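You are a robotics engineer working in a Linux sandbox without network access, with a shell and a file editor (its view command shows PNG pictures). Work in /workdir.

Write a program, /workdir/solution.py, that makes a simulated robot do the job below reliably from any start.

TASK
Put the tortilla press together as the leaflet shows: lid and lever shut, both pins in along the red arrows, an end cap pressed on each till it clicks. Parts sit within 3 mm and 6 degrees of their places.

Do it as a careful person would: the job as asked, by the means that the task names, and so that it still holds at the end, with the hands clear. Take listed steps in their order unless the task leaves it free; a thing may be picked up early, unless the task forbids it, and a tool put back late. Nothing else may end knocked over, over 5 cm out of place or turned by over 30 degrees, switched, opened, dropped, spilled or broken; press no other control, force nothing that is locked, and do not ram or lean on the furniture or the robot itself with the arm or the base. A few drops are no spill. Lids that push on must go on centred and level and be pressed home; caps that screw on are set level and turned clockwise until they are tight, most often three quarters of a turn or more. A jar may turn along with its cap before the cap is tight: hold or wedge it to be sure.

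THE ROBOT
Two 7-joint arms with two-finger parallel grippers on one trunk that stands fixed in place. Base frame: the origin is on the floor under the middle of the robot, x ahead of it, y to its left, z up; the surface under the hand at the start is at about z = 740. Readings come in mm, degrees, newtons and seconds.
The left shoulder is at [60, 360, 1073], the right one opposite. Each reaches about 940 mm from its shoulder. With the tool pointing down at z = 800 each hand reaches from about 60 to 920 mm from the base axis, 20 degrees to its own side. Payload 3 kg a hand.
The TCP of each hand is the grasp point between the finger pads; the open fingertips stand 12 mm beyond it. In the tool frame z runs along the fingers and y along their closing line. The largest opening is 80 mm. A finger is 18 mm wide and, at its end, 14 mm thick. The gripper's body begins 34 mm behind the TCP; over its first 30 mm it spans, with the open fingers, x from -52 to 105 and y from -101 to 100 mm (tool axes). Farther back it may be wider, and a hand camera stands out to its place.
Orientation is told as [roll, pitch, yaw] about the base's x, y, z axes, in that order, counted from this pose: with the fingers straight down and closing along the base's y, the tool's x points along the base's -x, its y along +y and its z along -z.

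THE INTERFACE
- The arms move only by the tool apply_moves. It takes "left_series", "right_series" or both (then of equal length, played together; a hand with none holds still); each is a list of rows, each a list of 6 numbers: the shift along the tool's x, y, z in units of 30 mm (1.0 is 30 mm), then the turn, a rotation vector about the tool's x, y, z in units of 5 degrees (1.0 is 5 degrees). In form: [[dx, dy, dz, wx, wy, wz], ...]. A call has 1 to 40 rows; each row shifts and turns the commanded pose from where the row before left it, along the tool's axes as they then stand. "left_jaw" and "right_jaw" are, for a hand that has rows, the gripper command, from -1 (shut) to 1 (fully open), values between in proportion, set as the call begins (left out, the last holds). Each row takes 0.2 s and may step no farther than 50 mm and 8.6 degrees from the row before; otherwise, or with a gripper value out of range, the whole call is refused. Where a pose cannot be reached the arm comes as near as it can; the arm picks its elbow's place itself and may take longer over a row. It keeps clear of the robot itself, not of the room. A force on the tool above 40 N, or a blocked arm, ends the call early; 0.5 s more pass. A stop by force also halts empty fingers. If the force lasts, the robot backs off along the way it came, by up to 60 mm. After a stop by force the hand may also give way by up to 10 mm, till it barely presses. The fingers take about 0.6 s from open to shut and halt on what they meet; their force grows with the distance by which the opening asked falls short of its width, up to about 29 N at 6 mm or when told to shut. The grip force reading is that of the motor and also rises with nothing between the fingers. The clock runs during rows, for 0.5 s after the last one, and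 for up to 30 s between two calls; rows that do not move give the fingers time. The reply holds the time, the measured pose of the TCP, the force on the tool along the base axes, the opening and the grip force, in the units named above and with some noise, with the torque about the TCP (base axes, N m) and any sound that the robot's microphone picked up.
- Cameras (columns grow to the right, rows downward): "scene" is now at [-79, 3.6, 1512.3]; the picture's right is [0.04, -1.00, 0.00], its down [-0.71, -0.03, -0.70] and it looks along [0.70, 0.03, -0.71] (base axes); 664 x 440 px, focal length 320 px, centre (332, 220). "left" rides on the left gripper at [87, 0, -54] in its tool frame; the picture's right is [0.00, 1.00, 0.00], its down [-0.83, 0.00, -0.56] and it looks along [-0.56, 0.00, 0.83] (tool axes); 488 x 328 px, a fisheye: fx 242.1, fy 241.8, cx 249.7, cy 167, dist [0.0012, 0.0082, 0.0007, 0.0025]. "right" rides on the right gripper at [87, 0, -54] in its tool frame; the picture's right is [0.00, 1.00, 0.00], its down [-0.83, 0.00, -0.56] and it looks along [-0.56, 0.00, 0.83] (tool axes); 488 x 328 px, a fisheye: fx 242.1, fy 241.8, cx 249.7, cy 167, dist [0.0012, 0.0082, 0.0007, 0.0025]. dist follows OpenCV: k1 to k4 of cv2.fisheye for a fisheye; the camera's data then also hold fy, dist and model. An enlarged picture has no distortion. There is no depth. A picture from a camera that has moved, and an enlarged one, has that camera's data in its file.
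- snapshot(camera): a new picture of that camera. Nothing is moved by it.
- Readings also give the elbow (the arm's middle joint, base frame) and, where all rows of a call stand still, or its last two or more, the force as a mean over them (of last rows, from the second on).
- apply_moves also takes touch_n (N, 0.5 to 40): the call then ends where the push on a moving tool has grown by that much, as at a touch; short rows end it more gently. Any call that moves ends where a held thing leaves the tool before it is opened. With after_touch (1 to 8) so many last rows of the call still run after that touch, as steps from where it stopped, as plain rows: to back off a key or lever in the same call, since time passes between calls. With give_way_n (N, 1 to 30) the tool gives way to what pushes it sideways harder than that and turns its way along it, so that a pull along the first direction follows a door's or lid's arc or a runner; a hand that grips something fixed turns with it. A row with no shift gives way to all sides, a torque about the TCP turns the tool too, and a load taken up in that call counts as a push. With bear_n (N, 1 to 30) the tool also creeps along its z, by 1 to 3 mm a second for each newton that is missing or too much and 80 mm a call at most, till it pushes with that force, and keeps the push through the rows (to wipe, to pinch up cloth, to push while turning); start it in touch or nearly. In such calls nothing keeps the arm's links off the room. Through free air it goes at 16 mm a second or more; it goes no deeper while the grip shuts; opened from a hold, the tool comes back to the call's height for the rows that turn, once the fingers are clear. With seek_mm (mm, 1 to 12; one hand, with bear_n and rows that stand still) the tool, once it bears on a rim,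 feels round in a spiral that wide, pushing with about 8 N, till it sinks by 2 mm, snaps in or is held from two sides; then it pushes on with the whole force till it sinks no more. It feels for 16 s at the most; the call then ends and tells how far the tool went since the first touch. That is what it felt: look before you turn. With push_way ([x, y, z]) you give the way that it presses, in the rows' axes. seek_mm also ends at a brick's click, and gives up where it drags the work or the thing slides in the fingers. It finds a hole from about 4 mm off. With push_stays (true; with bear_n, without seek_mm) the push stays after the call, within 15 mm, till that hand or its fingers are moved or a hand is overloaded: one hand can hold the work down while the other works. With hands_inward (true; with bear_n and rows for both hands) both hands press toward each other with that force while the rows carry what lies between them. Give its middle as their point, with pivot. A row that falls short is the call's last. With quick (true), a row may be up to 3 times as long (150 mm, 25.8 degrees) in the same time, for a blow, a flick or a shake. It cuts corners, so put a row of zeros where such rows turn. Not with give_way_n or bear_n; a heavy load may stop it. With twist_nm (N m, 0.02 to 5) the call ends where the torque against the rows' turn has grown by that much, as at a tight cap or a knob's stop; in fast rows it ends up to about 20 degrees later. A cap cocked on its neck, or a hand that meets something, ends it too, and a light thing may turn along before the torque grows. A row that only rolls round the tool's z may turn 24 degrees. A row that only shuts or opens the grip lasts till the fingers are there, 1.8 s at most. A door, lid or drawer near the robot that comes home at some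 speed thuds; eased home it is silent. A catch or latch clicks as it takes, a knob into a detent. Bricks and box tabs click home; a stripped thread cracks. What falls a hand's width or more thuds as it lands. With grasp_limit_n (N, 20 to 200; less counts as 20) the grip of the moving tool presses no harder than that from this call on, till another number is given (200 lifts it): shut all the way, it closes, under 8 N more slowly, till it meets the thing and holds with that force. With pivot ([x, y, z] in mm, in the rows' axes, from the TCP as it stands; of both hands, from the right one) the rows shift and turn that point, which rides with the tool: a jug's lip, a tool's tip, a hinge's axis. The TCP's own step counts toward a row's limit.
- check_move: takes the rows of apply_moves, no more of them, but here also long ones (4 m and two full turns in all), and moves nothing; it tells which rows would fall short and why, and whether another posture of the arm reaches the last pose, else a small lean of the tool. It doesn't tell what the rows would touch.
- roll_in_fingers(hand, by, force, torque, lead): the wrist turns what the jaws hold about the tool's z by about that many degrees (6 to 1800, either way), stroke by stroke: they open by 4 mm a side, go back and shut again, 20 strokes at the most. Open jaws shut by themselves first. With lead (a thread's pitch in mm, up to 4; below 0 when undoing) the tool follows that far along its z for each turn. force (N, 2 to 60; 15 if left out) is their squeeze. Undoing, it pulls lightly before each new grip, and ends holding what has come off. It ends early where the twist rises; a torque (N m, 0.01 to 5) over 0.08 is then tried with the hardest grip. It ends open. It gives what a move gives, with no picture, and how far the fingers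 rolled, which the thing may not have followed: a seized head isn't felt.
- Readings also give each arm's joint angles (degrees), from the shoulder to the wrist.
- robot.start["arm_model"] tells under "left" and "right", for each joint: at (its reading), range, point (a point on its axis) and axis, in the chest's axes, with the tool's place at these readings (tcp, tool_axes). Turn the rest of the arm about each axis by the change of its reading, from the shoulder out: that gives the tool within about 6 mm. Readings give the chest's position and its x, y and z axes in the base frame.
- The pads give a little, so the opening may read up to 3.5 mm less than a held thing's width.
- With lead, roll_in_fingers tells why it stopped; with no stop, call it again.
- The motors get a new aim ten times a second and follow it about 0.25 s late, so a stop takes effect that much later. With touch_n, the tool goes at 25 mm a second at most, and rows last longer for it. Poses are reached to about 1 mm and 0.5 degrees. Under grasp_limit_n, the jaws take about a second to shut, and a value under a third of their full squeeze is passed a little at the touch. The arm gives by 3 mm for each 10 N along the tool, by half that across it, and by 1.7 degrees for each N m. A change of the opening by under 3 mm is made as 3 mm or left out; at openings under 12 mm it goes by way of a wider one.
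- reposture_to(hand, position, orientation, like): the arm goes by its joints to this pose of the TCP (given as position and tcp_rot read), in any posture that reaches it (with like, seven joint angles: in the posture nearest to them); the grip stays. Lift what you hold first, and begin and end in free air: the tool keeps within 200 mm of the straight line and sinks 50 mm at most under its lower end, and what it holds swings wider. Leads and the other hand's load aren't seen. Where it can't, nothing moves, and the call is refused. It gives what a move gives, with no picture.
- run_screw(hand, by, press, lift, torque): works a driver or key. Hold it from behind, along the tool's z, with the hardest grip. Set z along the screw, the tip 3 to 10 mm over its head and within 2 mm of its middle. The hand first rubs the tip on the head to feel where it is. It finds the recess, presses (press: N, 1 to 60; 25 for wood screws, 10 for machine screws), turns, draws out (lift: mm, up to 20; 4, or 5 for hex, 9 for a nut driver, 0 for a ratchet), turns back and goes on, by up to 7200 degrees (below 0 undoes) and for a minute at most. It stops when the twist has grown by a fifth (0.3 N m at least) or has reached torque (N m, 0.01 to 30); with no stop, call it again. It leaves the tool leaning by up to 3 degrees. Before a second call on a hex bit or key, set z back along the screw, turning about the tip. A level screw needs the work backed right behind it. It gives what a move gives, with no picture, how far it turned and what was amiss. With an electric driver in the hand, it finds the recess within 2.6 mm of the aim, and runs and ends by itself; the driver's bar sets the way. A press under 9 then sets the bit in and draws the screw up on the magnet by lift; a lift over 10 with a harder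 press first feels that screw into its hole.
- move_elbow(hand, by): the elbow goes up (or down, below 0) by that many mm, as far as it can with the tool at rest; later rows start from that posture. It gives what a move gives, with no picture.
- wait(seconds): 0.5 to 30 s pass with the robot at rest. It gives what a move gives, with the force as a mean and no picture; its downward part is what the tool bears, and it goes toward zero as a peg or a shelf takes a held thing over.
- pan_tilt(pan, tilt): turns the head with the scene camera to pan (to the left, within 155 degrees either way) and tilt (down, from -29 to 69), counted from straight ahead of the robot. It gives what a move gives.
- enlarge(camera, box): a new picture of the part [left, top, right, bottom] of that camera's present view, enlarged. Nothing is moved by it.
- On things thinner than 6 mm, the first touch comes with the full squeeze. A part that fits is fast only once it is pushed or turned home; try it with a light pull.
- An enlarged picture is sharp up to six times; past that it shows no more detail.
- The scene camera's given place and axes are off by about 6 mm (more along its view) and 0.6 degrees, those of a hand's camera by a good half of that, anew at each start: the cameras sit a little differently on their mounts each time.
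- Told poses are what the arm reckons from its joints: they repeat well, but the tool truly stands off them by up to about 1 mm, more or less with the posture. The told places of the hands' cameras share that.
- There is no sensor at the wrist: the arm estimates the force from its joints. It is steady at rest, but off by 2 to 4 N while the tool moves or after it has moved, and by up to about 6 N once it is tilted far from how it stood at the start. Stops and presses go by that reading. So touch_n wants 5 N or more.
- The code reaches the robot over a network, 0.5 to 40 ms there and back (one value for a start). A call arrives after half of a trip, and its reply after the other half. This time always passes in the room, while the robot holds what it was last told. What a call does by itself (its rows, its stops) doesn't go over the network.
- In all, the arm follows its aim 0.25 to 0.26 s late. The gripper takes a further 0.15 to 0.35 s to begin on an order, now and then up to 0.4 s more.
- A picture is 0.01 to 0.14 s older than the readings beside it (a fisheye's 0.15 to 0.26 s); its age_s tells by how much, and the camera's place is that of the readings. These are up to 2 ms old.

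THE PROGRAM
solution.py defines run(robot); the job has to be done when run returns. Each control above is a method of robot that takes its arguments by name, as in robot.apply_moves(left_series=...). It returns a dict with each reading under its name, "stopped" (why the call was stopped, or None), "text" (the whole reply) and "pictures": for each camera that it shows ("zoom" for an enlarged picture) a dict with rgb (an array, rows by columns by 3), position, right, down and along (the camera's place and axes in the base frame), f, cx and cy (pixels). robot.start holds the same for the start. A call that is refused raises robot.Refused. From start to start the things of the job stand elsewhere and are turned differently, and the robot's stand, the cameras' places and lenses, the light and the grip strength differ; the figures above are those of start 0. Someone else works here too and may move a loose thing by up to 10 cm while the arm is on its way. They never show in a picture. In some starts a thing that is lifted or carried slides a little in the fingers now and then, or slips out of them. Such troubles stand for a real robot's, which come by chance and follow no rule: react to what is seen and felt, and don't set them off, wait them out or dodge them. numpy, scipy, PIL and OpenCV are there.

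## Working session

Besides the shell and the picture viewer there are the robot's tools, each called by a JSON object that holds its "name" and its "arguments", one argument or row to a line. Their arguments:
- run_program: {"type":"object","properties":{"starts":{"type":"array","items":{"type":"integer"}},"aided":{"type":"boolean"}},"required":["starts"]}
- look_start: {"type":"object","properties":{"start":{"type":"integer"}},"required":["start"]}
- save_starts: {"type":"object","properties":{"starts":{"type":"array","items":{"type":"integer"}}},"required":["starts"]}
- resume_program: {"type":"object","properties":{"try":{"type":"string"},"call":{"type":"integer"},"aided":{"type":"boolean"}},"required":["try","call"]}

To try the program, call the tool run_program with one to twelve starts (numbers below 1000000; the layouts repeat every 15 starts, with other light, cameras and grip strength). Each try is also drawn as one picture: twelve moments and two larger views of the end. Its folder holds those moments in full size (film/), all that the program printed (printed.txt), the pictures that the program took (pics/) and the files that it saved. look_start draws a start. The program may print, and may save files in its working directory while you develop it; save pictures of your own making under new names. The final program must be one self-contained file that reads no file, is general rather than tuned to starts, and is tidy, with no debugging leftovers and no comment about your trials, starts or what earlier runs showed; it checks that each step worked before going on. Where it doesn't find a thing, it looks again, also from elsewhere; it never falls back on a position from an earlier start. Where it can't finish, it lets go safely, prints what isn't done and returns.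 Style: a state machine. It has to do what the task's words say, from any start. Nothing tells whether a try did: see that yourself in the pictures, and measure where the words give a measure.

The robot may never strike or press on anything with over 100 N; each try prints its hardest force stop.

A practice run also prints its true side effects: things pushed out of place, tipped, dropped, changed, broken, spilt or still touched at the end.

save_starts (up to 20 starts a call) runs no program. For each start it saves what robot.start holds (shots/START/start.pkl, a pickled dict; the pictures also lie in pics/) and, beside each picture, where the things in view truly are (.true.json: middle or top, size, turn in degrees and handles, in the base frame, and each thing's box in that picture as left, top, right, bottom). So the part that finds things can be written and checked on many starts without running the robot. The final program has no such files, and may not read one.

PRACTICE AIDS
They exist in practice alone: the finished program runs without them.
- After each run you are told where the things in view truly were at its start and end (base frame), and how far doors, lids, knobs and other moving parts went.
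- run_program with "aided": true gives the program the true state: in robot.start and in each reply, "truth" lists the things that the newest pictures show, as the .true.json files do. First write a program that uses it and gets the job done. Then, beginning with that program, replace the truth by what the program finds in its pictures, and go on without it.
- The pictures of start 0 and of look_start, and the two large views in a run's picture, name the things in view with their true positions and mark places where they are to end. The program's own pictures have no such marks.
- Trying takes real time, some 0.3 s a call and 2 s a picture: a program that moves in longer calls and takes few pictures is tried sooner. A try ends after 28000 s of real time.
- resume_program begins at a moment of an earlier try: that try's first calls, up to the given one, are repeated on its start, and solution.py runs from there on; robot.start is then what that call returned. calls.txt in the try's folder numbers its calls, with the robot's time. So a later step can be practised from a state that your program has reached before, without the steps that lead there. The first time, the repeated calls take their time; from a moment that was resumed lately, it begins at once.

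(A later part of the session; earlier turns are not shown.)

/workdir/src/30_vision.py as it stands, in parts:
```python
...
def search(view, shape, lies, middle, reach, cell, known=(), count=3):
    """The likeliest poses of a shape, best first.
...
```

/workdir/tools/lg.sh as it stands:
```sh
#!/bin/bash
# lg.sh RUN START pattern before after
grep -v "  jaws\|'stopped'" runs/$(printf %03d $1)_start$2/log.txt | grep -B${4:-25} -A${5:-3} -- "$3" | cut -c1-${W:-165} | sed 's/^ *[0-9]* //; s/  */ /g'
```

{"name": "run_program", "arguments": {
  "starts": [43,44,45,46,47,48,49,50,51,52,53,54],
  "aided": true
}}

```text
start 43: the program ran to its end; ended at 761 s after 532 calls; force stops 0; side effects: none; picture: runs/025_start43/film.png
truly, at the start (base frame, mm): press base middle [756.0, 116.0, 776.0], turned 91.0 degrees; press lid middle [792.0, 332.0, 753.0], turned -120.0 degrees; press lever middle [746.0, -267.0, 762.0], turned 58.0 degrees; hinge pin middle [724.0, -33.0, 770.0], turned -25.0 degrees; hinge pin middle [787.0, -63.0, 770.0], turned -25.0 degrees; end cap middle [589.0, 347.0, 769.0], turned -161.0 degrees; end cap middle [609.0, 290.0, 769.0], turned -161.0 degrees; cap rest middle [600.0, 319.0, 751.0], turned -71.0 degrees; lever rest middle [716.0, -220.0, 751.0], turned -63.0 degrees; pin rest middle [754.0, -50.0, 755.0], turned -115.0 degrees
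truly, at the end (base frame, mm): press base middle [629.0, 132.0, 776.0], turned -120.0 degrees; press lid middle [642.0, 124.0, 781.0], turned -119.0 degrees; press lever middle [629.0, 72.0, 793.0], turned -104.0 degrees; hinge pin middle [715.0, 84.0, 782.0], turned -30.0 degrees; hinge pin middle [787.0, -63.0, 770.0], turned -25.0 degrees; end cap middle [589.0, 347.0, 769.0], turned -161.0 degrees; end cap middle [731.0, 112.0, 783.0], turned 151.0 degrees; cap rest middle [600.0, 319.0, 751.0], turned -71.0 degrees; yellow tin middle [650.0, -730.0, 749.0], turned -84.0 degrees
Setback: the lid had to be laid down elsewhere first.
Setback: the lid slipped out of the left hand.
Setback: the lever slipped out of the right hand.
Setback: the lever is not where it was seen.
Setback: the lever is not where it was seen.
Setback: the lever is not where it was seen.
Setback: the lever is not where it was seen.
Setback: the lever is not where it was seen.
Setback: the lever is not where it was seen.
Setback: the lever is not where it was seen.
Setback: the lever is not where it was seen.
Setback: the lever is not where it was seen.
Setback: the lever is not where it was seen.
Not done: lever, pin of the lever, cap of the lever.

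start 44: the program ran to its end; ended at 1194 s after 755 calls; force stops 0; side effects: none; picture: runs/025_start44/film.png
truly, at the start (base frame, mm): press base middle [777.0, 219.0, 776.0], turned -67.0 degrees; press lid middle [786.0, 520.0, 753.0], turned 163.0 degrees; press lever middle [728.0, -235.0, 762.0], turned -152.0 degrees; hinge pin middle [720.0, 37.0, 770.0], turned -2.0 degrees; hinge pin middle [789.0, 34.0, 770.0], turned -2.0 degrees; end cap middle [583.0, 310.0, 769.0], turned 165.0 degrees; end cap middle [567.0, 252.0, 769.0], turned 165.0 degrees; cap rest middle [576.0, 281.0, 751.0], turned -105.0 degrees; lever rest middle [803.0, -173.0, 751.0], turned -70.0 degrees
truly, at the end (base frame, mm): press base middle [610.0, 130.0, 776.0], turned -120.0 degrees; press lid middle [624.0, 123.0, 781.0], turned -120.0 degrees; press lever middle [612.0, 131.0, 808.0], turned -120.0 degrees; hinge pin middle [696.0, 81.0, 782.0], turned -30.0 degrees; hinge pin middle [525.0, 180.0, 800.0], turned -31.0 degrees; end cap middle [542.0, 209.0, 801.0], turned 151.0 degrees; end cap middle [713.0, 109.0, 782.0], turned 150.0 degrees; cap rest middle [574.0, 282.0, 751.0], turned -105.0 degrees; yellow tin middle [650.0, -730.0, 749.0], turned -84.0 degrees
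Setback: the lid slipped out of the left hand.
Setback: something is in the way of the lever.
Setback: something is in the way of the lever.
Setback: something is in the way of the lever.
Setback: the lever slipped out of the right hand.
Setback: the lever has to be taken anew.
The lid lies 0.3 mm and the lever 0.7 mm off the middle.
The press is put together.

start 45: the program ran to its end; ended at 639 s after 397 calls; force stops 1, the hardest at 40 N; side effects: press lever is still touched; picture: runs/025_start45/film.png
truly, at the start (base frame, mm): press base middle [773.0, 83.0, 776.0], turned -74.0 degrees; press lid middle [771.0, 356.0, 753.0], turned -139.0 degrees; press lever middle [582.0, -324.0, 756.0], turned -156.0 degrees; hinge pin middle [781.0, -113.0, 770.0], turned 17.0 degrees; hinge pin middle [847.0, -92.0, 770.0], turned 17.0 degrees; end cap middle [574.0, 327.0, 769.0], turned 169.0 degrees; end cap middle [563.0, 269.0, 769.0], turned 169.0 degrees; lever rest middle [667.0, -282.0, 751.0], turned -123.0 degrees; cap rest middle [569.0, 298.0, 751.0], turned -101.0 degrees; pin rest middle [814.0, -105.0, 755.0], turned -73.0 degrees
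truly, at the end (base frame, mm): press base middle [664.0, 60.0, 776.0], turned -99.0 degrees; press lid middle [680.0, 58.0, 781.0], turned -99.0 degrees; press lever middle [544.0, -6.0, 931.0], turned 91.0 degrees; hinge pin middle [762.0, 45.0, 782.0], turned -9.0 degrees; hinge pin middle [848.0, -91.0, 770.0], turned 18.0 degrees; end cap middle [574.0, 327.0, 769.0], turned 169.0 degrees; end cap middle [767.0, 78.0, 782.0], turned 171.0 degrees; cap rest middle [569.0, 298.0, 751.0], turned -101.0 degrees; pin rest middle [815.0, -104.0, 755.0], turned -72.0 degrees; lever rest middle [667.0, -281.0, 751.0], turned -123.0 degrees
Setback: the lid slipped out of the left hand.
Setback: the lever slipped out of the right hand.
Setback: there is no free way for the right arm.
Setback: there is no free way for the left arm.
Setback: there is no free way for the left arm.
Setback: there is no free way for the left arm.
Setback: there is no free way for the left arm.
Setback: there is no free way for the left arm.
Setback: there is no free way for the left arm.
Setback: there is no free way for the left arm.
Setback: there is no free way for the left arm.
Setback: there is no free way for the left arm.
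Setback: there is no free way for the left arm.
Setback: there is no free way for the left arm.
Setback: there is no free way for the left arm.
Not done: lever, pin of the lever, cap of the lever.

start 46: the program ran to its end; ended at 893 s after 555 calls; force stops 0; side effects: none; picture: runs/025_start46/film.png
truly, at the start (base frame, mm): press base middle [695.0, 23.0, 776.0], turned 93.0 degrees; press lid middle [830.0, 322.0, 753.0], turned 38.0 degrees; press lever middle [839.0, -282.0, 762.0], turned 115.0 degrees; hinge pin middle [739.0, -151.0, 770.0], turned -3.0 degrees; hinge pin middle [809.0, -155.0, 770.0], turned -3.0 degrees; end cap middle [649.0, 369.0, 769.0], turned 159.0 degrees; end cap middle [627.0, 313.0, 769.0], turned 159.0 degrees; cap rest middle [639.0, 340.0, 751.0], turned -111.0 degrees; lever rest middle [742.0, -270.0, 751.0], turned -98.0 degrees
truly, at the end (base frame, mm): press base middle [665.0, 43.0, 776.0], turned -109.0 degrees; press lid middle [651.0, 48.0, 781.0], turned 71.0 degrees; press lever middle [701.0, -45.0, 774.0], turned -63.0 degrees; hinge pin middle [758.0, 10.0, 782.0], turned -19.0 degrees; hinge pin middle [809.0, -155.0, 770.0], turned -3.0 degrees; end cap middle [769.0, 41.0, 782.0], turned 161.0 degrees; end cap middle [627.0, 313.0, 769.0], turned 159.0 degrees; cap rest middle [639.0, 340.0, 751.0], turned -111.0 degrees
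Setback: the lid slipped out of the left hand.
Setback: the lid is not in its seat.
Setback: the lever had to be laid down elsewhere first.
Setback: the lever slipped out of the right hand.
Setback: the lever is not in its seat.
Setback: the lever is not where it was seen.
Setback: the lever is not in its seat.
Setback: the lever is not where it was seen.
Setback: the lever is not in its seat.
Setback: the lever is not where it was seen.
Setback: the lever is not in its seat.
Setback: the lever is not where it was seen.
Setback: the lever is not in its seat.
Not done: lever, pin of the lever, cap of the lever.

start 47: the program ran to its end; ended at 1010 s after 630 calls; force stops 0; side effects: none; picture: runs/025_start47/film.png
truly, at the start (base frame, mm): press base middle [727.0, 147.0, 776.0], turned 0.0 degrees; press lid middle [764.0, 426.0, 753.0], turned 88.0 degrees; press lever middle [678.0, -259.0, 760.0], turned 104.0 degrees; hinge pin middle [610.0, -33.0, 770.0], turned -2.0 degrees; hinge pin middle [680.0, -35.0, 770.0], turned -2.0 degrees; end cap middle [596.0, 389.0, 769.0], turned 164.0 degrees; end cap middle [579.0, 332.0, 769.0], turned 164.0 degrees; cap rest middle [588.0, 360.0, 751.0], turned -106.0 degrees; lever rest middle [663.0, -199.0, 751.0], turned -109.0 degrees; pin rest middle [644.0, -36.0, 755.0], turned -92.0 degrees
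truly, at the end (base frame, mm): press base middle [683.0, 116.0, 776.0], turned -109.0 degrees; press lid middle [698.0, 112.0, 781.0], turned -109.0 degrees; press lever middle [685.0, 117.0, 808.0], turned -109.0 degrees; hinge pin middle [590.0, 148.0, 800.0], turned -19.0 degrees; hinge pin middle [778.0, 85.0, 782.0], turned -19.0 degrees; end cap middle [788.0, 116.0, 782.0], turned 161.0 degrees; end cap middle [600.0, 180.0, 800.0], turned 161.0 degrees; cap rest middle [587.0, 361.0, 751.0], turned -106.0 degrees; yellow tin middle [650.0, -730.0, 749.0], turned -84.0 degrees
Setback: the lid slipped out of the left hand.
Setback: the lever is not where it was seen.
Setback: the lever slipped out of the right hand.
Setback: the lever is not in its seat.
Setback: the right arm fell short by 51 mm and 13 degrees.
The lid lies 0.1 mm and the lever 0.4 mm off the middle.
The press is put together.

start 48: the program ran to its end; ended at 423 s after 343 calls; force stops 0; side effects: none; picture: runs/025_start48/film.png
truly, at the start (base frame, mm): press base middle [784.0, 144.0, 776.0], turned -97.0 degrees; press lid middle [809.0, 424.0, 753.0], turned 158.0 degrees; press lever middle [801.0, -328.0, 755.0], turned -37.0 degrees; hinge pin middle [720.0, -69.0, 770.0], turned 2.0 degrees; hinge pin middle [790.0, -66.0, 770.0], turned 2.0 degrees; end cap middle [570.0, 332.0, 769.0], turned 173.0 degrees; end cap middle [562.0, 272.0, 769.0], turned 173.0 degrees; cap rest middle [567.0, 302.0, 751.0], turned -97.0 degrees; pin rest middle [754.0, -70.0, 755.0], turned -88.0 degrees
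truly, at the end (base frame, mm): press base middle [628.0, 132.0, 776.0], turned -110.0 degrees; press lid middle [674.0, 155.0, 795.0], turned -62.0 degrees; press lever middle [801.0, -328.0, 755.0], turned -37.0 degrees; hinge pin middle [720.0, -69.0, 770.0], turned 2.0 degrees; hinge pin middle [790.0, -66.0, 770.0], turned 2.0 degrees; end cap middle [570.0, 332.0, 769.0], turned 173.0 degrees; end cap middle [562.0, 272.0, 769.0], turned 173.0 degrees; cap rest middle [567.0, 302.0, 751.0], turned -97.0 degrees
Setback: the lid is not where it was seen.
Setback: the lid slipped out of the left hand.
Setback: the lid is not where it was seen.
Setback: the lid is not where it was seen.
Setback: the lid is not where it was seen.
Setback: the lid is not where it was seen.
Setback: the lid is not where it was seen.
Setback: the lid is not where it was seen.
Setback: the lid is not where it was seen.
Setback: the lid is not where it was seen.
Setback: the lid is not where it was seen.
Setback: the lid is not where it was seen.
Setback: the lid is not in its seat.
Not done: lid, pin of the lid, cap of the lid, lever, pin of the lever, cap of the lever.

start 49: the program ran to its end; ended at 858 s after 553 calls; force stops 0; side effects: none; picture: runs/025_start49/film.png
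truly, at the start (base frame, mm): press base middle [741.0, 70.0, 776.0], turned -94.0 degrees; press lid middle [734.0, 292.0, 753.0], turned -175.0 degrees; press lever middle [654.0, -312.0, 756.0], turned -117.0 degrees; hinge pin middle [701.0, -109.0, 770.0], turned -17.0 degrees; hinge pin middle [768.0, -129.0, 770.0], turned -17.0 degrees; end cap middle [569.0, 358.0, 769.0], turned -173.0 degrees; end cap middle [577.0, 299.0, 769.0], turned -173.0 degrees; cap rest middle [574.0, 329.0, 751.0], turned -82.0 degrees; lever rest middle [710.0, -239.0, 751.0], turned -87.0 degrees; pin rest middle [733.0, -121.0, 755.0], turned -107.0 degrees
truly, at the end (base frame, mm): press base middle [665.0, 77.0, 776.0], turned -109.0 degrees; press lid middle [680.0, 71.0, 781.0], turned -109.0 degrees; press lever middle [666.0, 76.0, 808.0], turned -110.0 degrees; hinge pin middle [759.0, 45.0, 782.0], turned -19.0 degrees; hinge pin middle [571.0, 109.0, 800.0], turned -19.0 degrees; end cap middle [582.0, 141.0, 800.0], turned 161.0 degrees; end cap middle [769.0, 76.0, 782.0], turned 161.0 degrees; cap rest middle [574.0, 329.0, 751.0], turned -82.0 degrees
Setback: the lid slipped out of the left hand.
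Setback: the lever slipped out of the right hand.
The lid lies 0.7 mm and the lever 0.8 mm off the middle.
The press is put together.

start 50: the program ran to its end; ended at 385 s after 303 calls; force stops 0; side effects: none; picture: runs/025_start50/film.png
truly, at the start (base frame, mm): press base middle [697.0, 47.0, 776.0], turned 86.0 degrees; press lid middle [787.0, 282.0, 753.0], turned 50.0 degrees; press lever middle [830.0, -179.0, 758.0], turned 9.0 degrees; hinge pin middle [653.0, -136.0, 770.0], turned 19.0 degrees; hinge pin middle [720.0, -114.0, 770.0], turned 19.0 degrees; end cap middle [580.0, 319.0, 769.0], turned -179.0 degrees; end cap middle [581.0, 259.0, 769.0], turned -179.0 degrees; pin rest middle [687.0, -128.0, 755.0], turned -71.0 degrees; lever rest middle [757.0, -310.0, 751.0], turned -72.0 degrees; cap rest middle [581.0, 289.0, 751.0], turned -89.0 degrees
truly, at the end (base frame, mm): press base middle [664.0, 59.0, 776.0], turned -100.0 degrees; press lid middle [739.0, 178.0, 767.0], turned -11.0 degrees; press lever middle [830.0, -179.0, 758.0], turned 9.0 degrees; hinge pin middle [653.0, -136.0, 770.0], turned 19.0 degrees; hinge pin middle [720.0, -114.0, 770.0], turned 19.0 degrees; end cap middle [580.0, 319.0, 769.0], turned -179.0 degrees; end cap middle [581.0, 259.0, 769.0], turned -179.0 degrees; cap rest middle [581.0, 289.0, 751.0], turned -89.0 degrees
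Setback: the lid slipped out of the left hand.
Setback: the lid is not in its seat.
Setback: the lid is not where it was seen.
Setback: the lid is not in its seat.
Setback: the lid is not where it was seen.
Setback: the lid is not in its seat.
Setback: the lid is not where it was seen.
Setback: the lid is not in its seat.
Setback: the lid is not where it was seen.
Setback: the lid is not in its seat.
Setback: the lid is not where it was seen.
Setback: the lid is not in its seat.
Setback: the lid is not where it was seen.
Not done: lid, pin of the lid, cap of the lid, lever, pin of the lever, cap of the lever.

start 51: the program ran to its end; ended at 351 s after 282 calls; force stops 0; side effects: none; picture: runs/025_start51/film.png
truly, at the start (base frame, mm): press base middle [808.0, 80.0, 776.0], turned -44.0 degrees; press lid middle [881.0, 397.0, 753.0], turned 71.0 degrees; press lever middle [795.0, -360.0, 756.0], turned -55.0 degrees; hinge pin middle [740.0, -129.0, 770.0], turned 6.0 degrees; hinge pin middle [810.0, -122.0, 770.0], turned 6.0 degrees; end cap middle [685.0, 375.0, 769.0], turned 163.0 degrees; end cap middle [668.0, 317.0, 769.0], turned 163.0 degrees; cap rest middle [677.0, 346.0, 751.0], turned -107.0 degrees; pin rest middle [775.0, -128.0, 755.0], turned -84.0 degrees; lever rest middle [827.0, -270.0, 751.0], turned -105.0 degrees
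truly, at the end (base frame, mm): press base middle [718.0, 97.0, 776.0], turned -110.0 degrees; press lid middle [788.0, 204.0, 769.0], turned -24.0 degrees; press lever middle [795.0, -360.0, 756.0], turned -55.0 degrees; hinge pin middle [740.0, -129.0, 770.0], turned 6.0 degrees; hinge pin middle [810.0, -122.0, 770.0], turned 6.0 degrees; end cap middle [685.0, 375.0, 769.0], turned 163.0 degrees; end cap middle [668.0, 317.0, 769.0], turned 163.0 degrees; cap rest middle [677.0, 346.0, 751.0], turned -107.0 degrees
Setback: the lid slipped out of the left hand.
Setback: the lid is not in its seat.
Setback: the lid is not where it was seen.
Setback: the lid is not in its seat.
Setback: the lid is not where it was seen.
Setback: the lid is not in its seat.
Setback: the lid is not where it was seen.
Setback: the lid is not in its seat.
Setback: the lid is not where it was seen.
Setback: the lid is not in its seat.
Setback: the lid is not where it was seen.
Setback: the lid is not in its seat.
Setback: the lid is not where it was seen.
Not done: lid, pin of the lid, cap of the lid, lever, pin of the lever, cap of the lever.

start 52: the program ran to its end; ended at 897 s after 589 calls; force stops 0; side effects: none; picture: runs/025_start52/film.png
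truly, at the start (base frame, mm): press base middle [691.0, 65.0, 776.0], turned 90.0 degrees; press lid middle [787.0, 381.0, 753.0], turned -63.0 degrees; press lever middle [570.0, -357.0, 756.0], turned 26.0 degrees; hinge pin middle [660.0, -152.0, 770.0], turned 27.0 degrees; hinge pin middle [722.0, -119.0, 770.0], turned 27.0 degrees; end cap middle [610.0, 379.0, 769.0], turned 178.0 degrees; end cap middle [608.0, 319.0, 769.0], turned 178.0 degrees; cap rest middle [610.0, 349.0, 751.0], turned -92.0 degrees; pin rest middle [691.0, -138.0, 755.0], turned -62.0 degrees; lever rest middle [661.0, -312.0, 751.0], turned -112.0 degrees
truly, at the end (base frame, mm): press base middle [648.0, 96.0, 776.0], turned -99.0 degrees; press lid middle [663.0, 94.0, 781.0], turned -99.0 degrees; press lever middle [649.0, 96.0, 808.0], turned -99.0 degrees; hinge pin middle [550.0, 112.0, 800.0], turned -9.0 degrees; hinge pin middle [745.0, 80.0, 782.0], turned -9.0 degrees; end cap middle [555.0, 144.0, 800.0], turned 171.0 degrees; end cap middle [751.0, 113.0, 782.0], turned 171.0 degrees; cap rest middle [609.0, 349.0, 751.0], turned -92.0 degrees; lever rest middle [661.0, -312.0, 751.0], turned -112.0 degrees
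Setback: the lid slipped out of the left hand.
Setback: the lid is not in its seat.
Setback: the lever slipped out of the right hand.
The lid lies 0.2 mm and the lever 0.1 mm off the middle.
The press is put together.

start 53: the program ran to its end; ended at 834 s after 529 calls; force stops 0; side effects: none; picture: runs/025_start53/film.png
truly, at the start (base frame, mm): press base middle [708.0, 105.0, 776.0], turned -88.0 degrees; press lid middle [817.0, 413.0, 753.0], turned 65.0 degrees; press lever middle [824.0, -191.0, 756.0], turned 172.0 degrees; hinge pin middle [675.0, -180.0, 770.0], turned 32.0 degrees; hinge pin middle [734.0, -142.0, 770.0], turned 32.0 degrees; end cap middle [612.0, 296.0, 769.0], turned -175.0 degrees; end cap middle [617.0, 237.0, 769.0], turned -175.0 degrees; lever rest middle [733.0, -305.0, 751.0], turned -102.0 degrees; pin rest middle [705.0, -163.0, 755.0], turned -58.0 degrees; cap rest middle [615.0, 267.0, 751.0], turned -85.0 degrees
truly, at the end (base frame, mm): press base middle [645.0, 97.0, 776.0], turned -99.0 degrees; press lid middle [661.0, 94.0, 781.0], turned -99.0 degrees; press lever middle [695.0, -68.0, 751.0], turned -73.0 degrees; hinge pin middle [675.0, -180.0, 770.0], turned 32.0 degrees; hinge pin middle [743.0, 81.0, 782.0], turned -9.0 degrees; end cap middle [612.0, 296.0, 769.0], turned -175.0 degrees; end cap middle [748.0, 114.0, 782.0], turned -8.0 degrees; cap rest middle [615.0, 267.0, 751.0], turned -85.0 degrees; lever rest middle [733.0, -305.0, 751.0], turned -102.0 degrees
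Setback: the lid slipped out of the left hand.
Setback: the lever had to be laid down elsewhere first.
Setback: the lever slipped out of the right hand.
Setback: the lever is not in its seat.
Setback: the lever is not where it was seen.
Setback: the lever is not in its seat.
Setback: the lever is not where it was seen.
Setback: the lever is not in its seat.
Setback: the lever is not where it was seen.
Setback: the lever is not in its seat.
Setback: the lever is not where it was seen.
Setback: the lever is not in its seat.
Setback: the lever is not where it was seen.
Not done: lever, pin of the lever, cap of the lever.

start 54: the program ran to its end; ended at 985 s after 628 calls; force stops 0; side effects: none; picture: runs/025_start54/film.png
truly, at the start (base frame, mm): press base middle [696.0, 95.0, 776.0], turned -59.0 degrees; press lid middle [772.0, 374.0, 753.0], turned 137.0 degrees; press lever middle [874.0, -268.0, 762.0], turned 13.0 degrees; hinge pin middle [668.0, -92.0, 770.0], turned -6.0 degrees; hinge pin middle [737.0, -99.0, 770.0], turned -6.0 degrees; end cap middle [591.0, 343.0, 769.0], turned 176.0 degrees; end cap middle [587.0, 283.0, 769.0], turned 176.0 degrees; cap rest middle [590.0, 313.0, 751.0], turned -94.0 degrees; pin rest middle [702.0, -98.0, 755.0], turned -96.0 degrees; lever rest middle [809.0, -276.0, 751.0], turned -57.0 degrees
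truly, at the end (base frame, mm): press base middle [631.0, 115.0, 776.0], turned -99.0 degrees; press lid middle [646.0, 113.0, 781.0], turned -99.0 degrees; press lever middle [632.0, 115.0, 808.0], turned -99.0 degrees; hinge pin middle [729.0, 101.0, 782.0], turned -9.0 degrees; hinge pin middle [533.0, 131.0, 800.0], turned -9.0 degrees; end cap middle [538.0, 163.0, 800.0], turned 171.0 degrees; end cap middle [734.0, 133.0, 782.0], turned -9.0 degrees; cap rest middle [589.0, 313.0, 751.0], turned -94.0 degrees
Setback: the lid slipped out of the left hand.
Setback: the lever slipped out of the right hand.
The lid lies 0.3 mm and the lever 0.5 mm off the middle.
The press is put together.
```

```bash
cd /workdir && for s in 43 46 48 50 51 53; do echo $s $(grep -B40 "not where it was seen" runs/025_start$s/log.txt | grep -o "fit v\[[0-9, ]*\] L[A-Z]* [0-9.]*" | awk '{k=$2 $3} {if(k!=p)printf "%s ",$0; p=k}' | cut -c1-150); done; grep -h DROP runs/025*/log.txt | cut -c1-80
```

```text
43 fit v[63, 64] LEVER 0.36 fit v[64] LEVER 0.38 fit v[69, 70] LEVER 0.49 fit v[70] LEVER 0.38 fit v[75, 76] LEVER 0.48 fit v[76] LEVER 0.38 fit v[81, 82
46 fit v[77, 78] LEVER 0.37 fit v[78] LEVER 0.41 fit v[85, 86] LEVER 0.57 fit v[86] LEVER 0.39 fit v[93, 94] LEVER 0.45 fit v[94] LEVER 0.45 fit v[101, 1
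48 fit v[21] LID 0.82 fit v[21, 22] LID 0.84 fit v[22] LID 0.89 fit v[21, 22, 23] LID 0.62 fit v[23] LID 0.12 fit v[28] LID 0.82 fit v[28, 29] LID 0.84 f
50 fit v[29] LID 0.21 fit v[30] LID 0.46 fit v[33] LID 0.39 fit v[39] LID 0.20 fit v[40] LID 0.47 fit v[43] LID 0.40 fit v[49] LID 0.20 fit v[50] LID 0.4
51 fit v[29] LID 0.50 fit v[32] LID 0.45 fit v[38] LID 0.52 fit v[41] LID 0.46 fit v[47] LID 0.52 fit v[50] LID 0.45 fit v[56] LID 0.51 fit v[59] LID 0.4
53 fit v[72, 73] LEVER 0.24 fit v[80, 81] LEVER 0.25 fit v[88, 89] LEVER 0.23 fit v[96, 97] LEVER 0.27 fit v[104, 105] LEVER 0.19
  344   DROP lid (673.9, 126.9, 859.7 | 179.7, 0.0, -27.8)
  840   DROP lever (627.1, 65.5, 862.9 | 179.5, 0.2, -173.4)
  264   DROP lid (755.5, 431.5, 819.9 | -179.5, -0.2, -154.4)
 1182   DROP lever (639.9, -18.5, 832.5 | 179.4, 0.1, 134.1)
  232   DROP lid (772.4, 359.6, 798.7 | 179.7, 0.2, 111.8)
  823   DROP lever (617.3, 11.0, 869.6 | 179.3, 0.3, 162.3)
  282   DROP lid (703.3, 39.7, 863.9 | 180.0, -0.2, -16.3)
 1073   DROP lever (666.6, -34.8, 862.8 | 179.7, 0.4, -155.7)
  251   DROP lid (736.2, 393.7, 870.1 | -179.7, 0.1, 157.9)
  898   DROP lever (652.9, 106.5, 871.7 | 179.1, -0.4, 173.2)
  307   DROP lid (711.9, 176.8, 853.0 | -179.6, -0.4, 31.4)
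  236   DROP lid (735.8, 282.5, 840.2 | -179.7, -0.5, -84.6)
  829   DROP lever (599.1, -90.4, 845.1 | 178.9, 9.7, 156.3)
  266   DROP lid (745.2, 208.3, 849.5 | 180.0, -0.3, 84.9)
  246   DROP lid (806.7, 243.1, 852.1 | 179.8, 0.1, 70.2)
  272   DROP lid (693.4, 106.1, 858.8 | -179.8, 0.0, -7.6)
  850   DROP lever (597.2, -148.8, 842.7 | -179.3, 0.9, -126.7)
  233   DROP lid (757.9, 312.5, 828.0 | -179.9, -0.3, 99.6)
  863   DROP lever (673.8, 20.2, 840.7 | 179.1, 0.1, 151.6)
  237   DROP lid (742.2, 321.9, 844.1 | 179.8, 0.1, -164.7)
  805   DROP lever (840.7, -253.2, 819.2 | -170.2, 3.5, -91.6)
```

```bash
cd /workdir && python3 - <<'E'
import cv2,numpy as np
ims=[]
for s,n in [(43,63),(43,64),(46,77),(46,78),(48,-1),(50,33),(51,32),(53,72)]:
    import glob
    if n<0: n=len(glob.glob('runs/025_start%d/views/*.jpg'%s))-1
    im=cv2.resize(cv2.imread('runs/025_start%d/views/%d.jpg'%(s,n)),(430,430)); cv2.putText(im,'%d/%d'%(s,n),(5,25),0,.8,(0,255,255),2); ims.append(im)
cv2.imwrite('v/a.png',np.vstack([np.hstack(ims[:4]),np.hstack(ims[4:])]))
E
```

```text
(no output)
```

View /workdir/v/a.png

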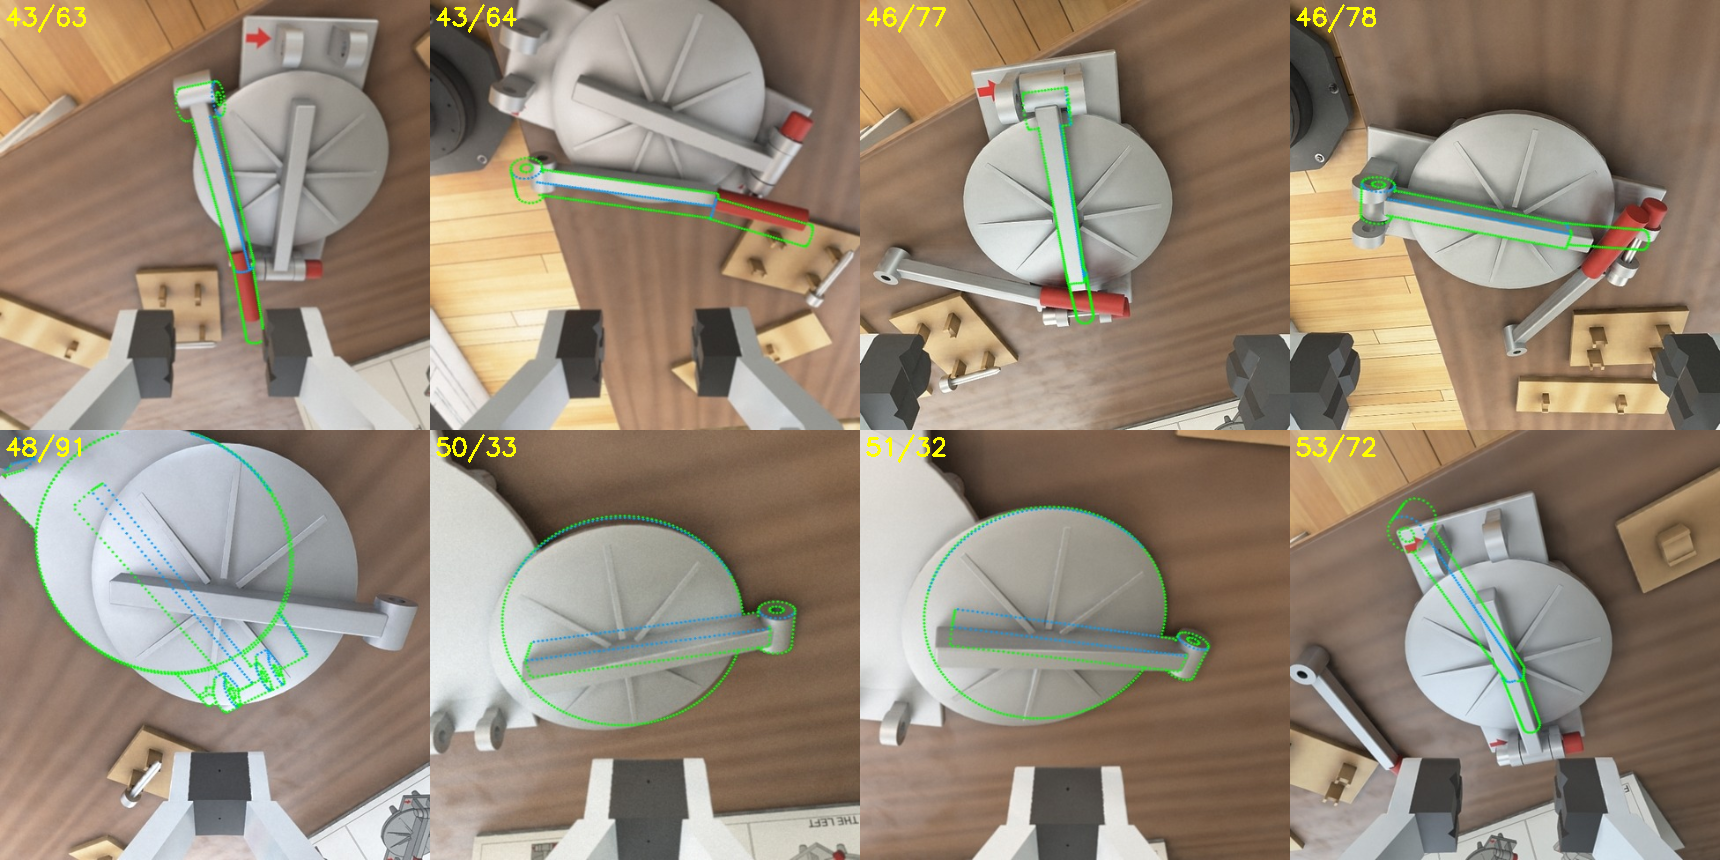

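```bash
cd /workdir && W=150 tools/lg.sh 25 45 "no free way for the right" 60 3 | grep -v "fit v" | tail -n 16; echo; W=150 tools/lg.sh 25 47 "fell short" 100 3 | grep -v "fit v" | tail -n 14; echo; W=150 tools/lg.sh 25 44 "in the way" 3 0 | grep -v "fit v"; echo; W=150 tools/lg.sh 25 44 "taken anew" 300 0 | grep -v "fit v" | tail -n 24; echo;  W=150 tools/lg.sh 25 46 "seated lid" 3 0
```

```text
 ! {'stops so far': '1, the hardest at 40 N'}
 feel left (624.4, -84.0, 786.0 | -165.8, 2.3, -35.3) e [0. 0.4 0. ] F [-0.4 0.53 -2.36]
 ! {'stops so far': '1, the hardest at 40 N'}
 ! {'stops so far': '1, the hardest at 40 N'}
 travel left (528.9, 7.1, 933.2 | -134.7, 0.3, 179.7) e [-1.3 -0.8 -1. ]
 ! {'stops so far': '1, the hardest at 40 N'}
 ! {'stops so far': '1, the hardest at 40 N'}
 ! {'stops so far': '1, the hardest at 40 N'}
 ! {'stops so far': '1, the hardest at 40 N'}
 ! {'stops so far': '1, the hardest at 40 N'}
 load (-3.9, -0.1, -0.6 | 0.2, -0.2, -0.3)
 ! {'stops so far': '1, the hardest at 40 N'}
>> Setback: there is no free way for the right arm.
RECOVER done 3 call 397 MB 203
SURVEY done 3 call 397 MB 203
>> Setback: there is no free way for the left arm.

 feel left (688.0, 77.4, 829.6 | -172.5, -8.9, 4.2) e [0.3 0.4 0.2] F [ 0.91 0.96 -0.96]
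 travel left (590.5, 8.2, 933.4 | 134.7, 0.1, -0.0) e [-0.9 0. -1.1]
 load (4.9, 1.9, 0.3 | 0.1, -0.2, 0.8)
 travel right (532.2, -81.6, 1009.4 | 135.4, 0.5, -179.6) e [ 2. -0.7 -0.7]
 at lever (473.6, -0.4, 924.5 | 0.2, 43.5, -90.7) truth-est [ 1.9 0.6 -0.9]
 feel right (528.0, -36.9, 962.4 | 136.5, 0.1, 179.2) e [-0.3 0. 0.3] F [-1.54 2.96 1.95]
 at lever (473.6, -0.4, 924.4 | 0.3, 43.5, -90.6) truth-est [ 1.9 0.7 -0.9]
 feel right (528.5, -6.0, 929.7 | 136.5, 0.3, 179.1) e [-0.1 0.1 -0.7] F [-0.31 2. 2.41]
SET_DOWN done 3 call 440 MB 207
 ! {'right hand out of reach, approached as far as the arm can': 'row 9 (row 9: joint 1 at its end (1 is at the shoulder); short by 4.0 '}
>> Setback: the right arm fell short by 51 mm and 13 degrees.
RECOVER done 3 call 441 MB 207
SURVEY done 3 call 441 MB 207
CALIBRATE done 3 call 450 MB 207

 at lever (679.6, -144.7, 755.1 | 0.6, 0.9, -151.4) truth-est [ 0.4 -1.9 -1.1]
 feel right (705.4, -193.0, 782.7 | 179.1, 0.5, 118.6) e [-0.3 -0.2 -0.2] F [0.52 1.8 0.54]
 feel right (705.8, -193.0, 762.7 | 179.1, 0.5, 118.6) touch e [ 0.3 0.3 11.1] F [0.1 0. 3.1]
>> Setback: something is in the way of the lever.
--
 at lever (679.9, -144.4, 755.3 | 0.4, 0.6, -151.4) truth-est [ 1.1 -2.2 -1. ]
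 feel right (705.8, -192.7, 782.7 | 179.4, 0.4, 118.5) e [-0.5 0.2 -0.3] F [ 0.98 0.86 -0.36]
 feel right (706.1, -192.7, 762.7 | 179.4, 0.4, 118.5) touch e [ 0.2 0.6 11. ] F [0.8 0.9 0.8]
>> Setback: something is in the way of the lever.
--
 at lever (682.9, -143.2, 755.1 | 0.7, 0.3, -151.7) truth-est [ 0.4 -2.3 -1.3]
 feel right (708.7, -191.4, 782.7 | 179.7, 0.7, 118.3) e [-0.3 0.4 0.6] F [0.86 2.41 0.87]
 feel right (708.9, -191.5, 762.7 | 179.7, 0.7, 118.3) touch e [ 0.8 -0.1 11.4] F [2.5 1.6 1.7]
>> Setback: something is in the way of the lever.

 travel left (542.5, 159.2, 959.7 | 180.0, 0.0, 157.4) e [-0. 2.2 -0.3]
 press (612.3, 130.0, 739.8 | 0.0, -0.0, -120.3) truth-est [-1.5 -0.6 0.2] (0.0, -0.1, 28.1 | -0.0, 0.0, 0.4)
 travel left (571.1, 18.7, 931.7 | -180.0, 0.0, 146.3) e [-0.3 -0.8 -0.8]
 travel left (676.2, 30.7, 931.7 | 180.0, 0.0, 46.8) e [0.2 0.4 1.3]
 at lever (552.8, 31.6, 755.5 | -11.7, 75.6, -129.2) truth-est [-0.6 -0.6 -0.1]
HAND_OVER done 3 call 510 MB 207
 travel left (600.1, 14.4, 853.9 | -175.9, -2.9, 152.2) e [ 0.6 -0.5 -0.5]
 at lever (552.9, 31.5, 755.1 | -11.9, 76.0, -129.6) truth-est [-0.5 -0.1 0.3]
 feel left (595.3, 11.6, 793.7 | -176.3, -2.8, 151.9) e [-0. 0.4 -0. ] F [ 1.18 1.39 -0.04]
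 at lever (553.6, 32.2, 755.0 | -19.3, 81.6, -137.2) truth-est [-1.1 -0.8 0.9]
 feel left (595.0, 11.7, 781.8 | -177.1, -2.8, 152.0) e [ 0.1 0.2 -0.7] F [1.81 0.72 0.38]
 feel left (593.7, 11.3, 761.8 | -177.1, -2.8, 152.0) e [-0.1 0.2 -0.3] F [1.49 1.25 0.47]
 feel left (594.1, 10.9, 787.3 | -176.8, -2.6, 152.2) e [-0.4 0.5 0.6] F [ 0.92 1.31 -1.39]
 travel left (525.5, 6.4, 931.9 | -134.7, -0.0, -179.7) e [-0.6 -0.6 -1.1]
 load (3.1, -0.5, -0.4 | -0.1, 0.2, -1.0)
 travel right (596.4, -83.6, 1005.0 | -134.9, 0.8, -0.0) e [-0.4 0.5 -1. ]
 at lever (478.8, -1.0, 924.5 | 1.9, 45.4, -87.9) truth-est [ 0.6 -0.2 -0.8]
 feel right (593.4, -36.6, 963.6 | -134.5, -1.3, 0.7) e [-0.1 0.4 -0.6] F [3.52 3.32 1.71]
 at lever (478.7, -1.1, 924.5 | 2.0, 44.9, -87.8) truth-est [ 0.8 -0.3 -0.9]
 feel right (593.6, -4.5, 932.2 | -135.0, -1.4, 0.8) e [ 0.2 0.1 -0.2] F [3.2 3.68 1.02]
PUT_ASIDE done 3 call 552 MB 207
 travel right (672.1, -47.2, 806.6 | -180.0, -0.1, -30.0) e [0.4 0.2 0.7]
 feel right (672.1, -47.2, 757.6 | -180.0, -0.1, -30.0) e [0.4 0.4 0.8] F [1.74 1.09 1.86]
>> Setback: the lever has to be taken anew.

 fit v[27, 28] BASE 0.56 1044mm d(0.7,0.0) LID 0.28 1732mm d(0.8,2.6)
 fit v[27, 28] BASE 0.55 993mm d(0.2,0.1) LID 0.28 1749mm d(0.3,0.5)
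 press (660.2, 44.9, 738.8 | -0.0, -0.0, -110.1) truth-est [-0.3 -1.2 1.2]
 seated lid False (-0.6, 0.4, 46.1 | -4.4, -1.2, -179.4) [ 10.5 196.4 179.5]
--
 fit v[36, 37] BASE 0.77 924mm d(0.7,0.0) LID 0.68 1702mm d(0.6,0.2)
 fit v[36, 37] BASE 0.77 912mm d(0.4,0.2) LID 0.68 1702mm d(0.1,0.2)
 press (660.4, 45.2, 738.7 | -0.0, -0.0, -110.4) truth-est [-0.5 -1.6 1.3]
 seated lid True (0.5, -0.8, 28.7 | -0.1, 0.3, -0.1) [0.6 1. 0.3]
```

```bash
cd /workdir && W=130 tools/lg.sh 25 46 "seated lid True" 200 0 | grep -v "fit v" | grep -A30 "seated lid False" | cut -c1-130; echo; grep -n -m1 -B8 "stops so far" runs/025_start45/log.txt | cut -c1-220 | grep -v "fit v"; grep -n "stop" runs/025_start45/log.txt | head -3 | cut -c1-250;  python3 - <<'E'
import cv2,numpy as np,re
def n_before(s,pat):
    n=None
    for l in open('runs/025_start%d/log.txt'%s):
        m=re.search(r'fit v\[(?:\d+, )*(\d+)\]',l)
        if m: n=int(m[1])
        if pat in l: return n
ims=[]
for s,n in [(46,36),(46,n_before(46,'INSERT_PIN')+2),(44,n_before(44,'in the way')),(44,n_before(44,'in the way')-1)]:
    im=cv2.resize(cv2.imread('runs/025_start%d/views/%d.jpg'%(s,n)),(430,430)); cv2.putText(im,'%d/%d'%(s,n),(5,25),0,.8,(0,255,255),2); ims.append(im)
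cv2.imwrite('v/a.png',np.hstack(ims))
E
```

```text
 seated lid False (-0.6, 0.4, 46.1 | -4.4, -1.2, -179.4) [ 10.5 196.4 179.5]
>> Setback: the lid is not in its seat.
PLAN done 0 call 130 MB 199
FETCH done 0 call 130 MB 199
 travel left (593.3, 79.9, 958.6 | 180.0, 0.0, 152.3) e [-0. -0.3 -0.1]
 press (660.4, 44.4, 738.5 | -0.0, 0.0, -110.2) truth-est [-0.5 -0.7 1.5]
 travel left (593.5, 78.1, 958.5 | 180.0, 0.0, 152.2) e [-0.4 1.3 0.3]
 at lid (667.1, 45.2, 777.6 | -5.8, -1.4, 69.1) truth-est [ 26.7 -10.6 2.9]
 travel left (617.9, 61.1, 889.9 | 178.6, 5.8, 159.0) e [ 0.3 -0.7 0.2]
 at lid (667.1, 45.1, 777.4 | -6.0, -1.4, 69.5) truth-est [ 26.8 -10.4 3.2]
 feel left (623.8, 59.9, 829.9 | 178.6, 6.0, 159.4) e [-0.6 -0. -0.1] F [-0.36 0.36 -0.09]
 at lid (667.3, 45.0, 777.3 | -6.2, -1.3, 69.7) truth-est [ 26.6 -10.2 3.4]
 feel left (624.9, 59.7, 819.7 | 178.7, 6.2, 159.5) e [-0.3 0.1 0.6] F [-1.19 0.42 0.2 ]
 feel left (627.1, 59.3, 799.8 | 178.7, 6.2, 159.5) e [-0.1 0.5 -0.1] F [-0.31 0.84 0.61]
 feel left (627.3, 59.3, 824.9 | 178.4, 6.0, 159.5) e [ 0.1 -0.2 0. ] F [-0.12 1.07 -4.72]
SET_DOWN done 0 call 153 MB 199
 travel left (697.9, 30.6, 862.3 | -179.9, -0.0, -20.1) e [0.5 0.3 0.4]
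 load (-0.1, 0.4, 0.1 | -0.5, 0.5, -0.2)
 ears [-0. -0.5 0.3]
 feel left (697.1, 31.3, 822.0 | 179.5, -0.5, -20.0) e [-0.3 -0.5 -0.4] F [ 0.32 0.48 -3.25]
 load (-0.1, 0.4, -0.0 | -0.4, 0.4, -0.4)
 ears [ 0. -0.4 0.8]
 load (-0.1, 0.4, -0.1 | -0.3, 0.4, -0.3)
 ears [ 0.1 -0.7 0.8]
 feel left (696.9, 31.3, 792.6 | 179.6, -0.3, -19.9) touch e [-0.3 0.1 2.7] F [-0.11 2.92 2.52]
CHECK done 0 call 178 MB 199
 travel left (673.8, 13.4, 918.9 | -180.0, 0.0, -165.2) e [-0.4 0.2 1.3]
 travel left (690.7, 59.2, 918.9 | 180.0, 0.0, 124.8) e [ 0.2 -0.1 0.5]
 press (660.4, 45.2, 738.7 | -0.0, -0.0, -110.4) truth-est [-0.5 -1.6 1.3]
 seated lid True (0.5, -0.8, 28.7 | -0.1, 0.3, -0.1) [0.6 1. 0.3]

44-  127   press (774.6, 84.1, 739.8 | -0.0, -0.0, -73.8) truth-est [-0.6 -0.8  0.2]
45-  130   feel left (678.2, 56.1, 835.8 | 180.0, 0.0, 16.2)  e [-0.2 -1.   0.1] F [ 0.36 -0.01  0.91]
48-  133   press (774.1, 84.0, 739.8 | -0.0, -0.0, -73.7) truth-est [-0.1 -0.7  0.2]
49-  135   feel left (677.8, 55.9, 825.9 | 180.0, 0.0, 16.3)  e [-0.3  0.1 -0.1] F [ 0.78 -0.17  0.46]
50-  141   feel left (677.7, 55.9, 805.9 | 180.0, 0.0, 16.3)  e [ 0.2  0.  -0.4] F [0.64 0.21 0.74]
51-  151   jaws left 0 48.0
52:  170   ! {'stopped': 'stopped in row 4 (left hand): the force on the tool passed its limit a', 'stops so far': '1, the hardest at 40 N'}
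52:  170   ! {'stopped': 'stopped in row 4 (left hand): the force on the tool passed its limit a', 'stops so far': '1, the hardest at 40 N'}
54:  172   ! {'stops so far': '1, the hardest at 40 N'}
56:  174   ! {'stops so far': '1, the hardest at 40 N'}
```

View /workdir/v/a.png

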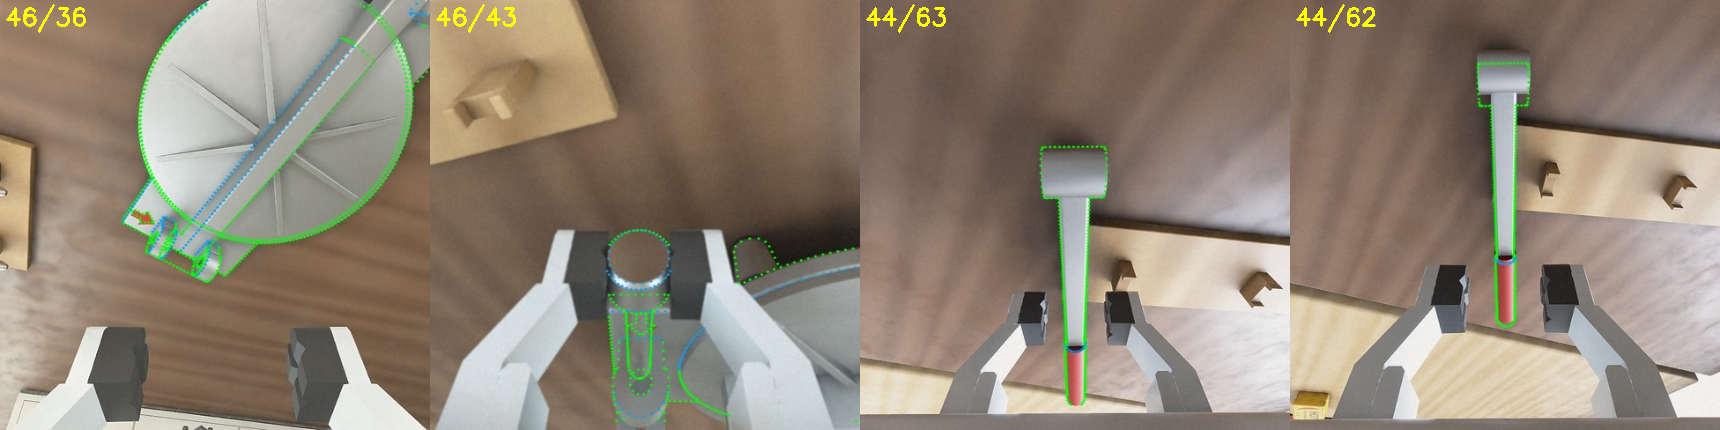

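```bash
cd /workdir && sed -n '50,60p' runs/025_start45/log.txt | cut -c1-200; grep -n "^7[0-6] \|^6[5-9] " runs/025_start45/calls.txt | cut -c1-200; for f in runs/02[45]*/log.txt; do awk '/ done /{s=$2; n=0} s=="MOVE_BASE" && /jaws .* 0 /{n=1} n && /feel/{print FILENAME, $0; n=0}' $f; done | cut -c10-16,30-150 | sed 's/([^)]*)//; s/  */ /g'
```

```text
  141   feel left (677.7, 55.9, 805.9 | 180.0, 0.0, 16.3)  e [ 0.2  0.  -0.4] F [0.64 0.21 0.74]
  151   jaws left 0 48.0
  170   ! {'stopped': 'stopped in row 4 (left hand): the force on the tool passed its limit a', 'stops so far': '1, the hardest at 40 N'}
  170   feel left (566.7, 76.7, 805.7 | 179.9, -0.4, -9.6) touch e [-1.4  0.3  2.1] F [-3.13  3.03  2.64]
  172   ! {'stops so far': '1, the hardest at 40 N'}
  172   jaws left 80 80.0
  174   ! {'stops so far': '1, the hardest at 40 N'}
  175   ! {'stops so far': '1, the hardest at 40 N'}
  181   ! {'stops so far': '1, the hardest at 40 N'}
  181   travel left (597.3, 93.7, 962.7 | 180.0, 0.0, 153.6) e [ 0.1 -0.9 -0.7]
  183   ! {'stops so far': '1, the hardest at 40 N'}
65:65 85.8 s apply_moves
66:66 87.0 s apply_moves
67:67 88.1 s apply_moves
68:68 89.2 s apply_moves
69:69 91.2 s apply_moves
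70:70 92.3 s apply_moves
71:71 93.4 s apply_moves
72:72 94.6 s apply_moves
73:73 95.7 s apply_moves
74:74 97.8 s apply_moves
75:75 102.8 s apply_moves
76:76 104.0 s apply_moves
start317 feel left touch e [-0.8 -0.1 2.9] F [-5.19 1.18 5.44]
start327 feel left e [0.6 0.7 2.4] F [1.38 4.46 2.54]
start337 feel left e [-0.4 -0.4 1.7] F [-1.15 0.82 -1.2 ]
start347 feel left e [-0.6 0.6 1.5] F [-1.68 1.11 2.44]
start358 feel left touch e [0. 0.5 1.8] F [-4.51 0.9 4.78]
start368 feel left e [-0.1 0.1 1.8] F [-1.75 -0.3 -1.77]
start377 feel left e [-0.7 -0.5 1.8] F [-2.51 -0.59 -0.26]
start389 feel left e [-1.2 -0.3 0.9] F [-7.44 3.2 -1.29]
start393 feel left e [-0.5 0.4 1.1] F [-1.39 3.35 0.18]
start408 feel left touch e [-0.1 0.2 2.8] F [ 0.6 -0.3 -1.4]
start410 feel left e [-1.1 -0.5 1.1] F [-3.25 3.25 0.95]
start422 feel right e [ 0.3 -0.5 1.2] F [-0.27 -0.51 0.66]
start433 feel left e [-0.3 0.1 0.2] F [-2.8 2.59 -0.53]
start445 feel left e [-0.7 -0.6 1.4] F [-1.56 1.26 0.62]
start442 feel left e [ 0.1 -0.4 1.1] F [-0.74 -0.31 -0.28]
start450 feel left touch e [-1.4 0.3 2.1] F [-3.13 3.03 2.64]
start467 feel left touch e [-0.6 1.1 5. ] F [-1. -0.9 0.1]
start461 feel left e [ 0.1 -0.5 0.9] F [-4.21 3.19 -0.67]
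start476 feel left e [-0.5 0.2 1.9] F [-0.33 2.99 3.61]
start484 feel left touch e [-0.2 0.3 2.3] F [ 1.6 -0.6 -2.6]
start493 feel left e [-0.4 -0.7 1.1] F [-0.36 0.68 -0.08]
start503 feel left e [-0.1 -0.9 2.4] F [-0.36 -3.54 5.51]
start518 feel left e [-0.9 -0.5 1.4] F [-3.54 1.76 1.04]
start528 feel left touch e [-1.2 -0.6 1.5] F [-1.7 0. -1. ]
start536 feel left e [-0.2 0.7 1.2] F [-0.97 4.52 3.63]
start542 feel left e [0.2 0.3 2.3] F [-0.7 1.43 0.34]
```

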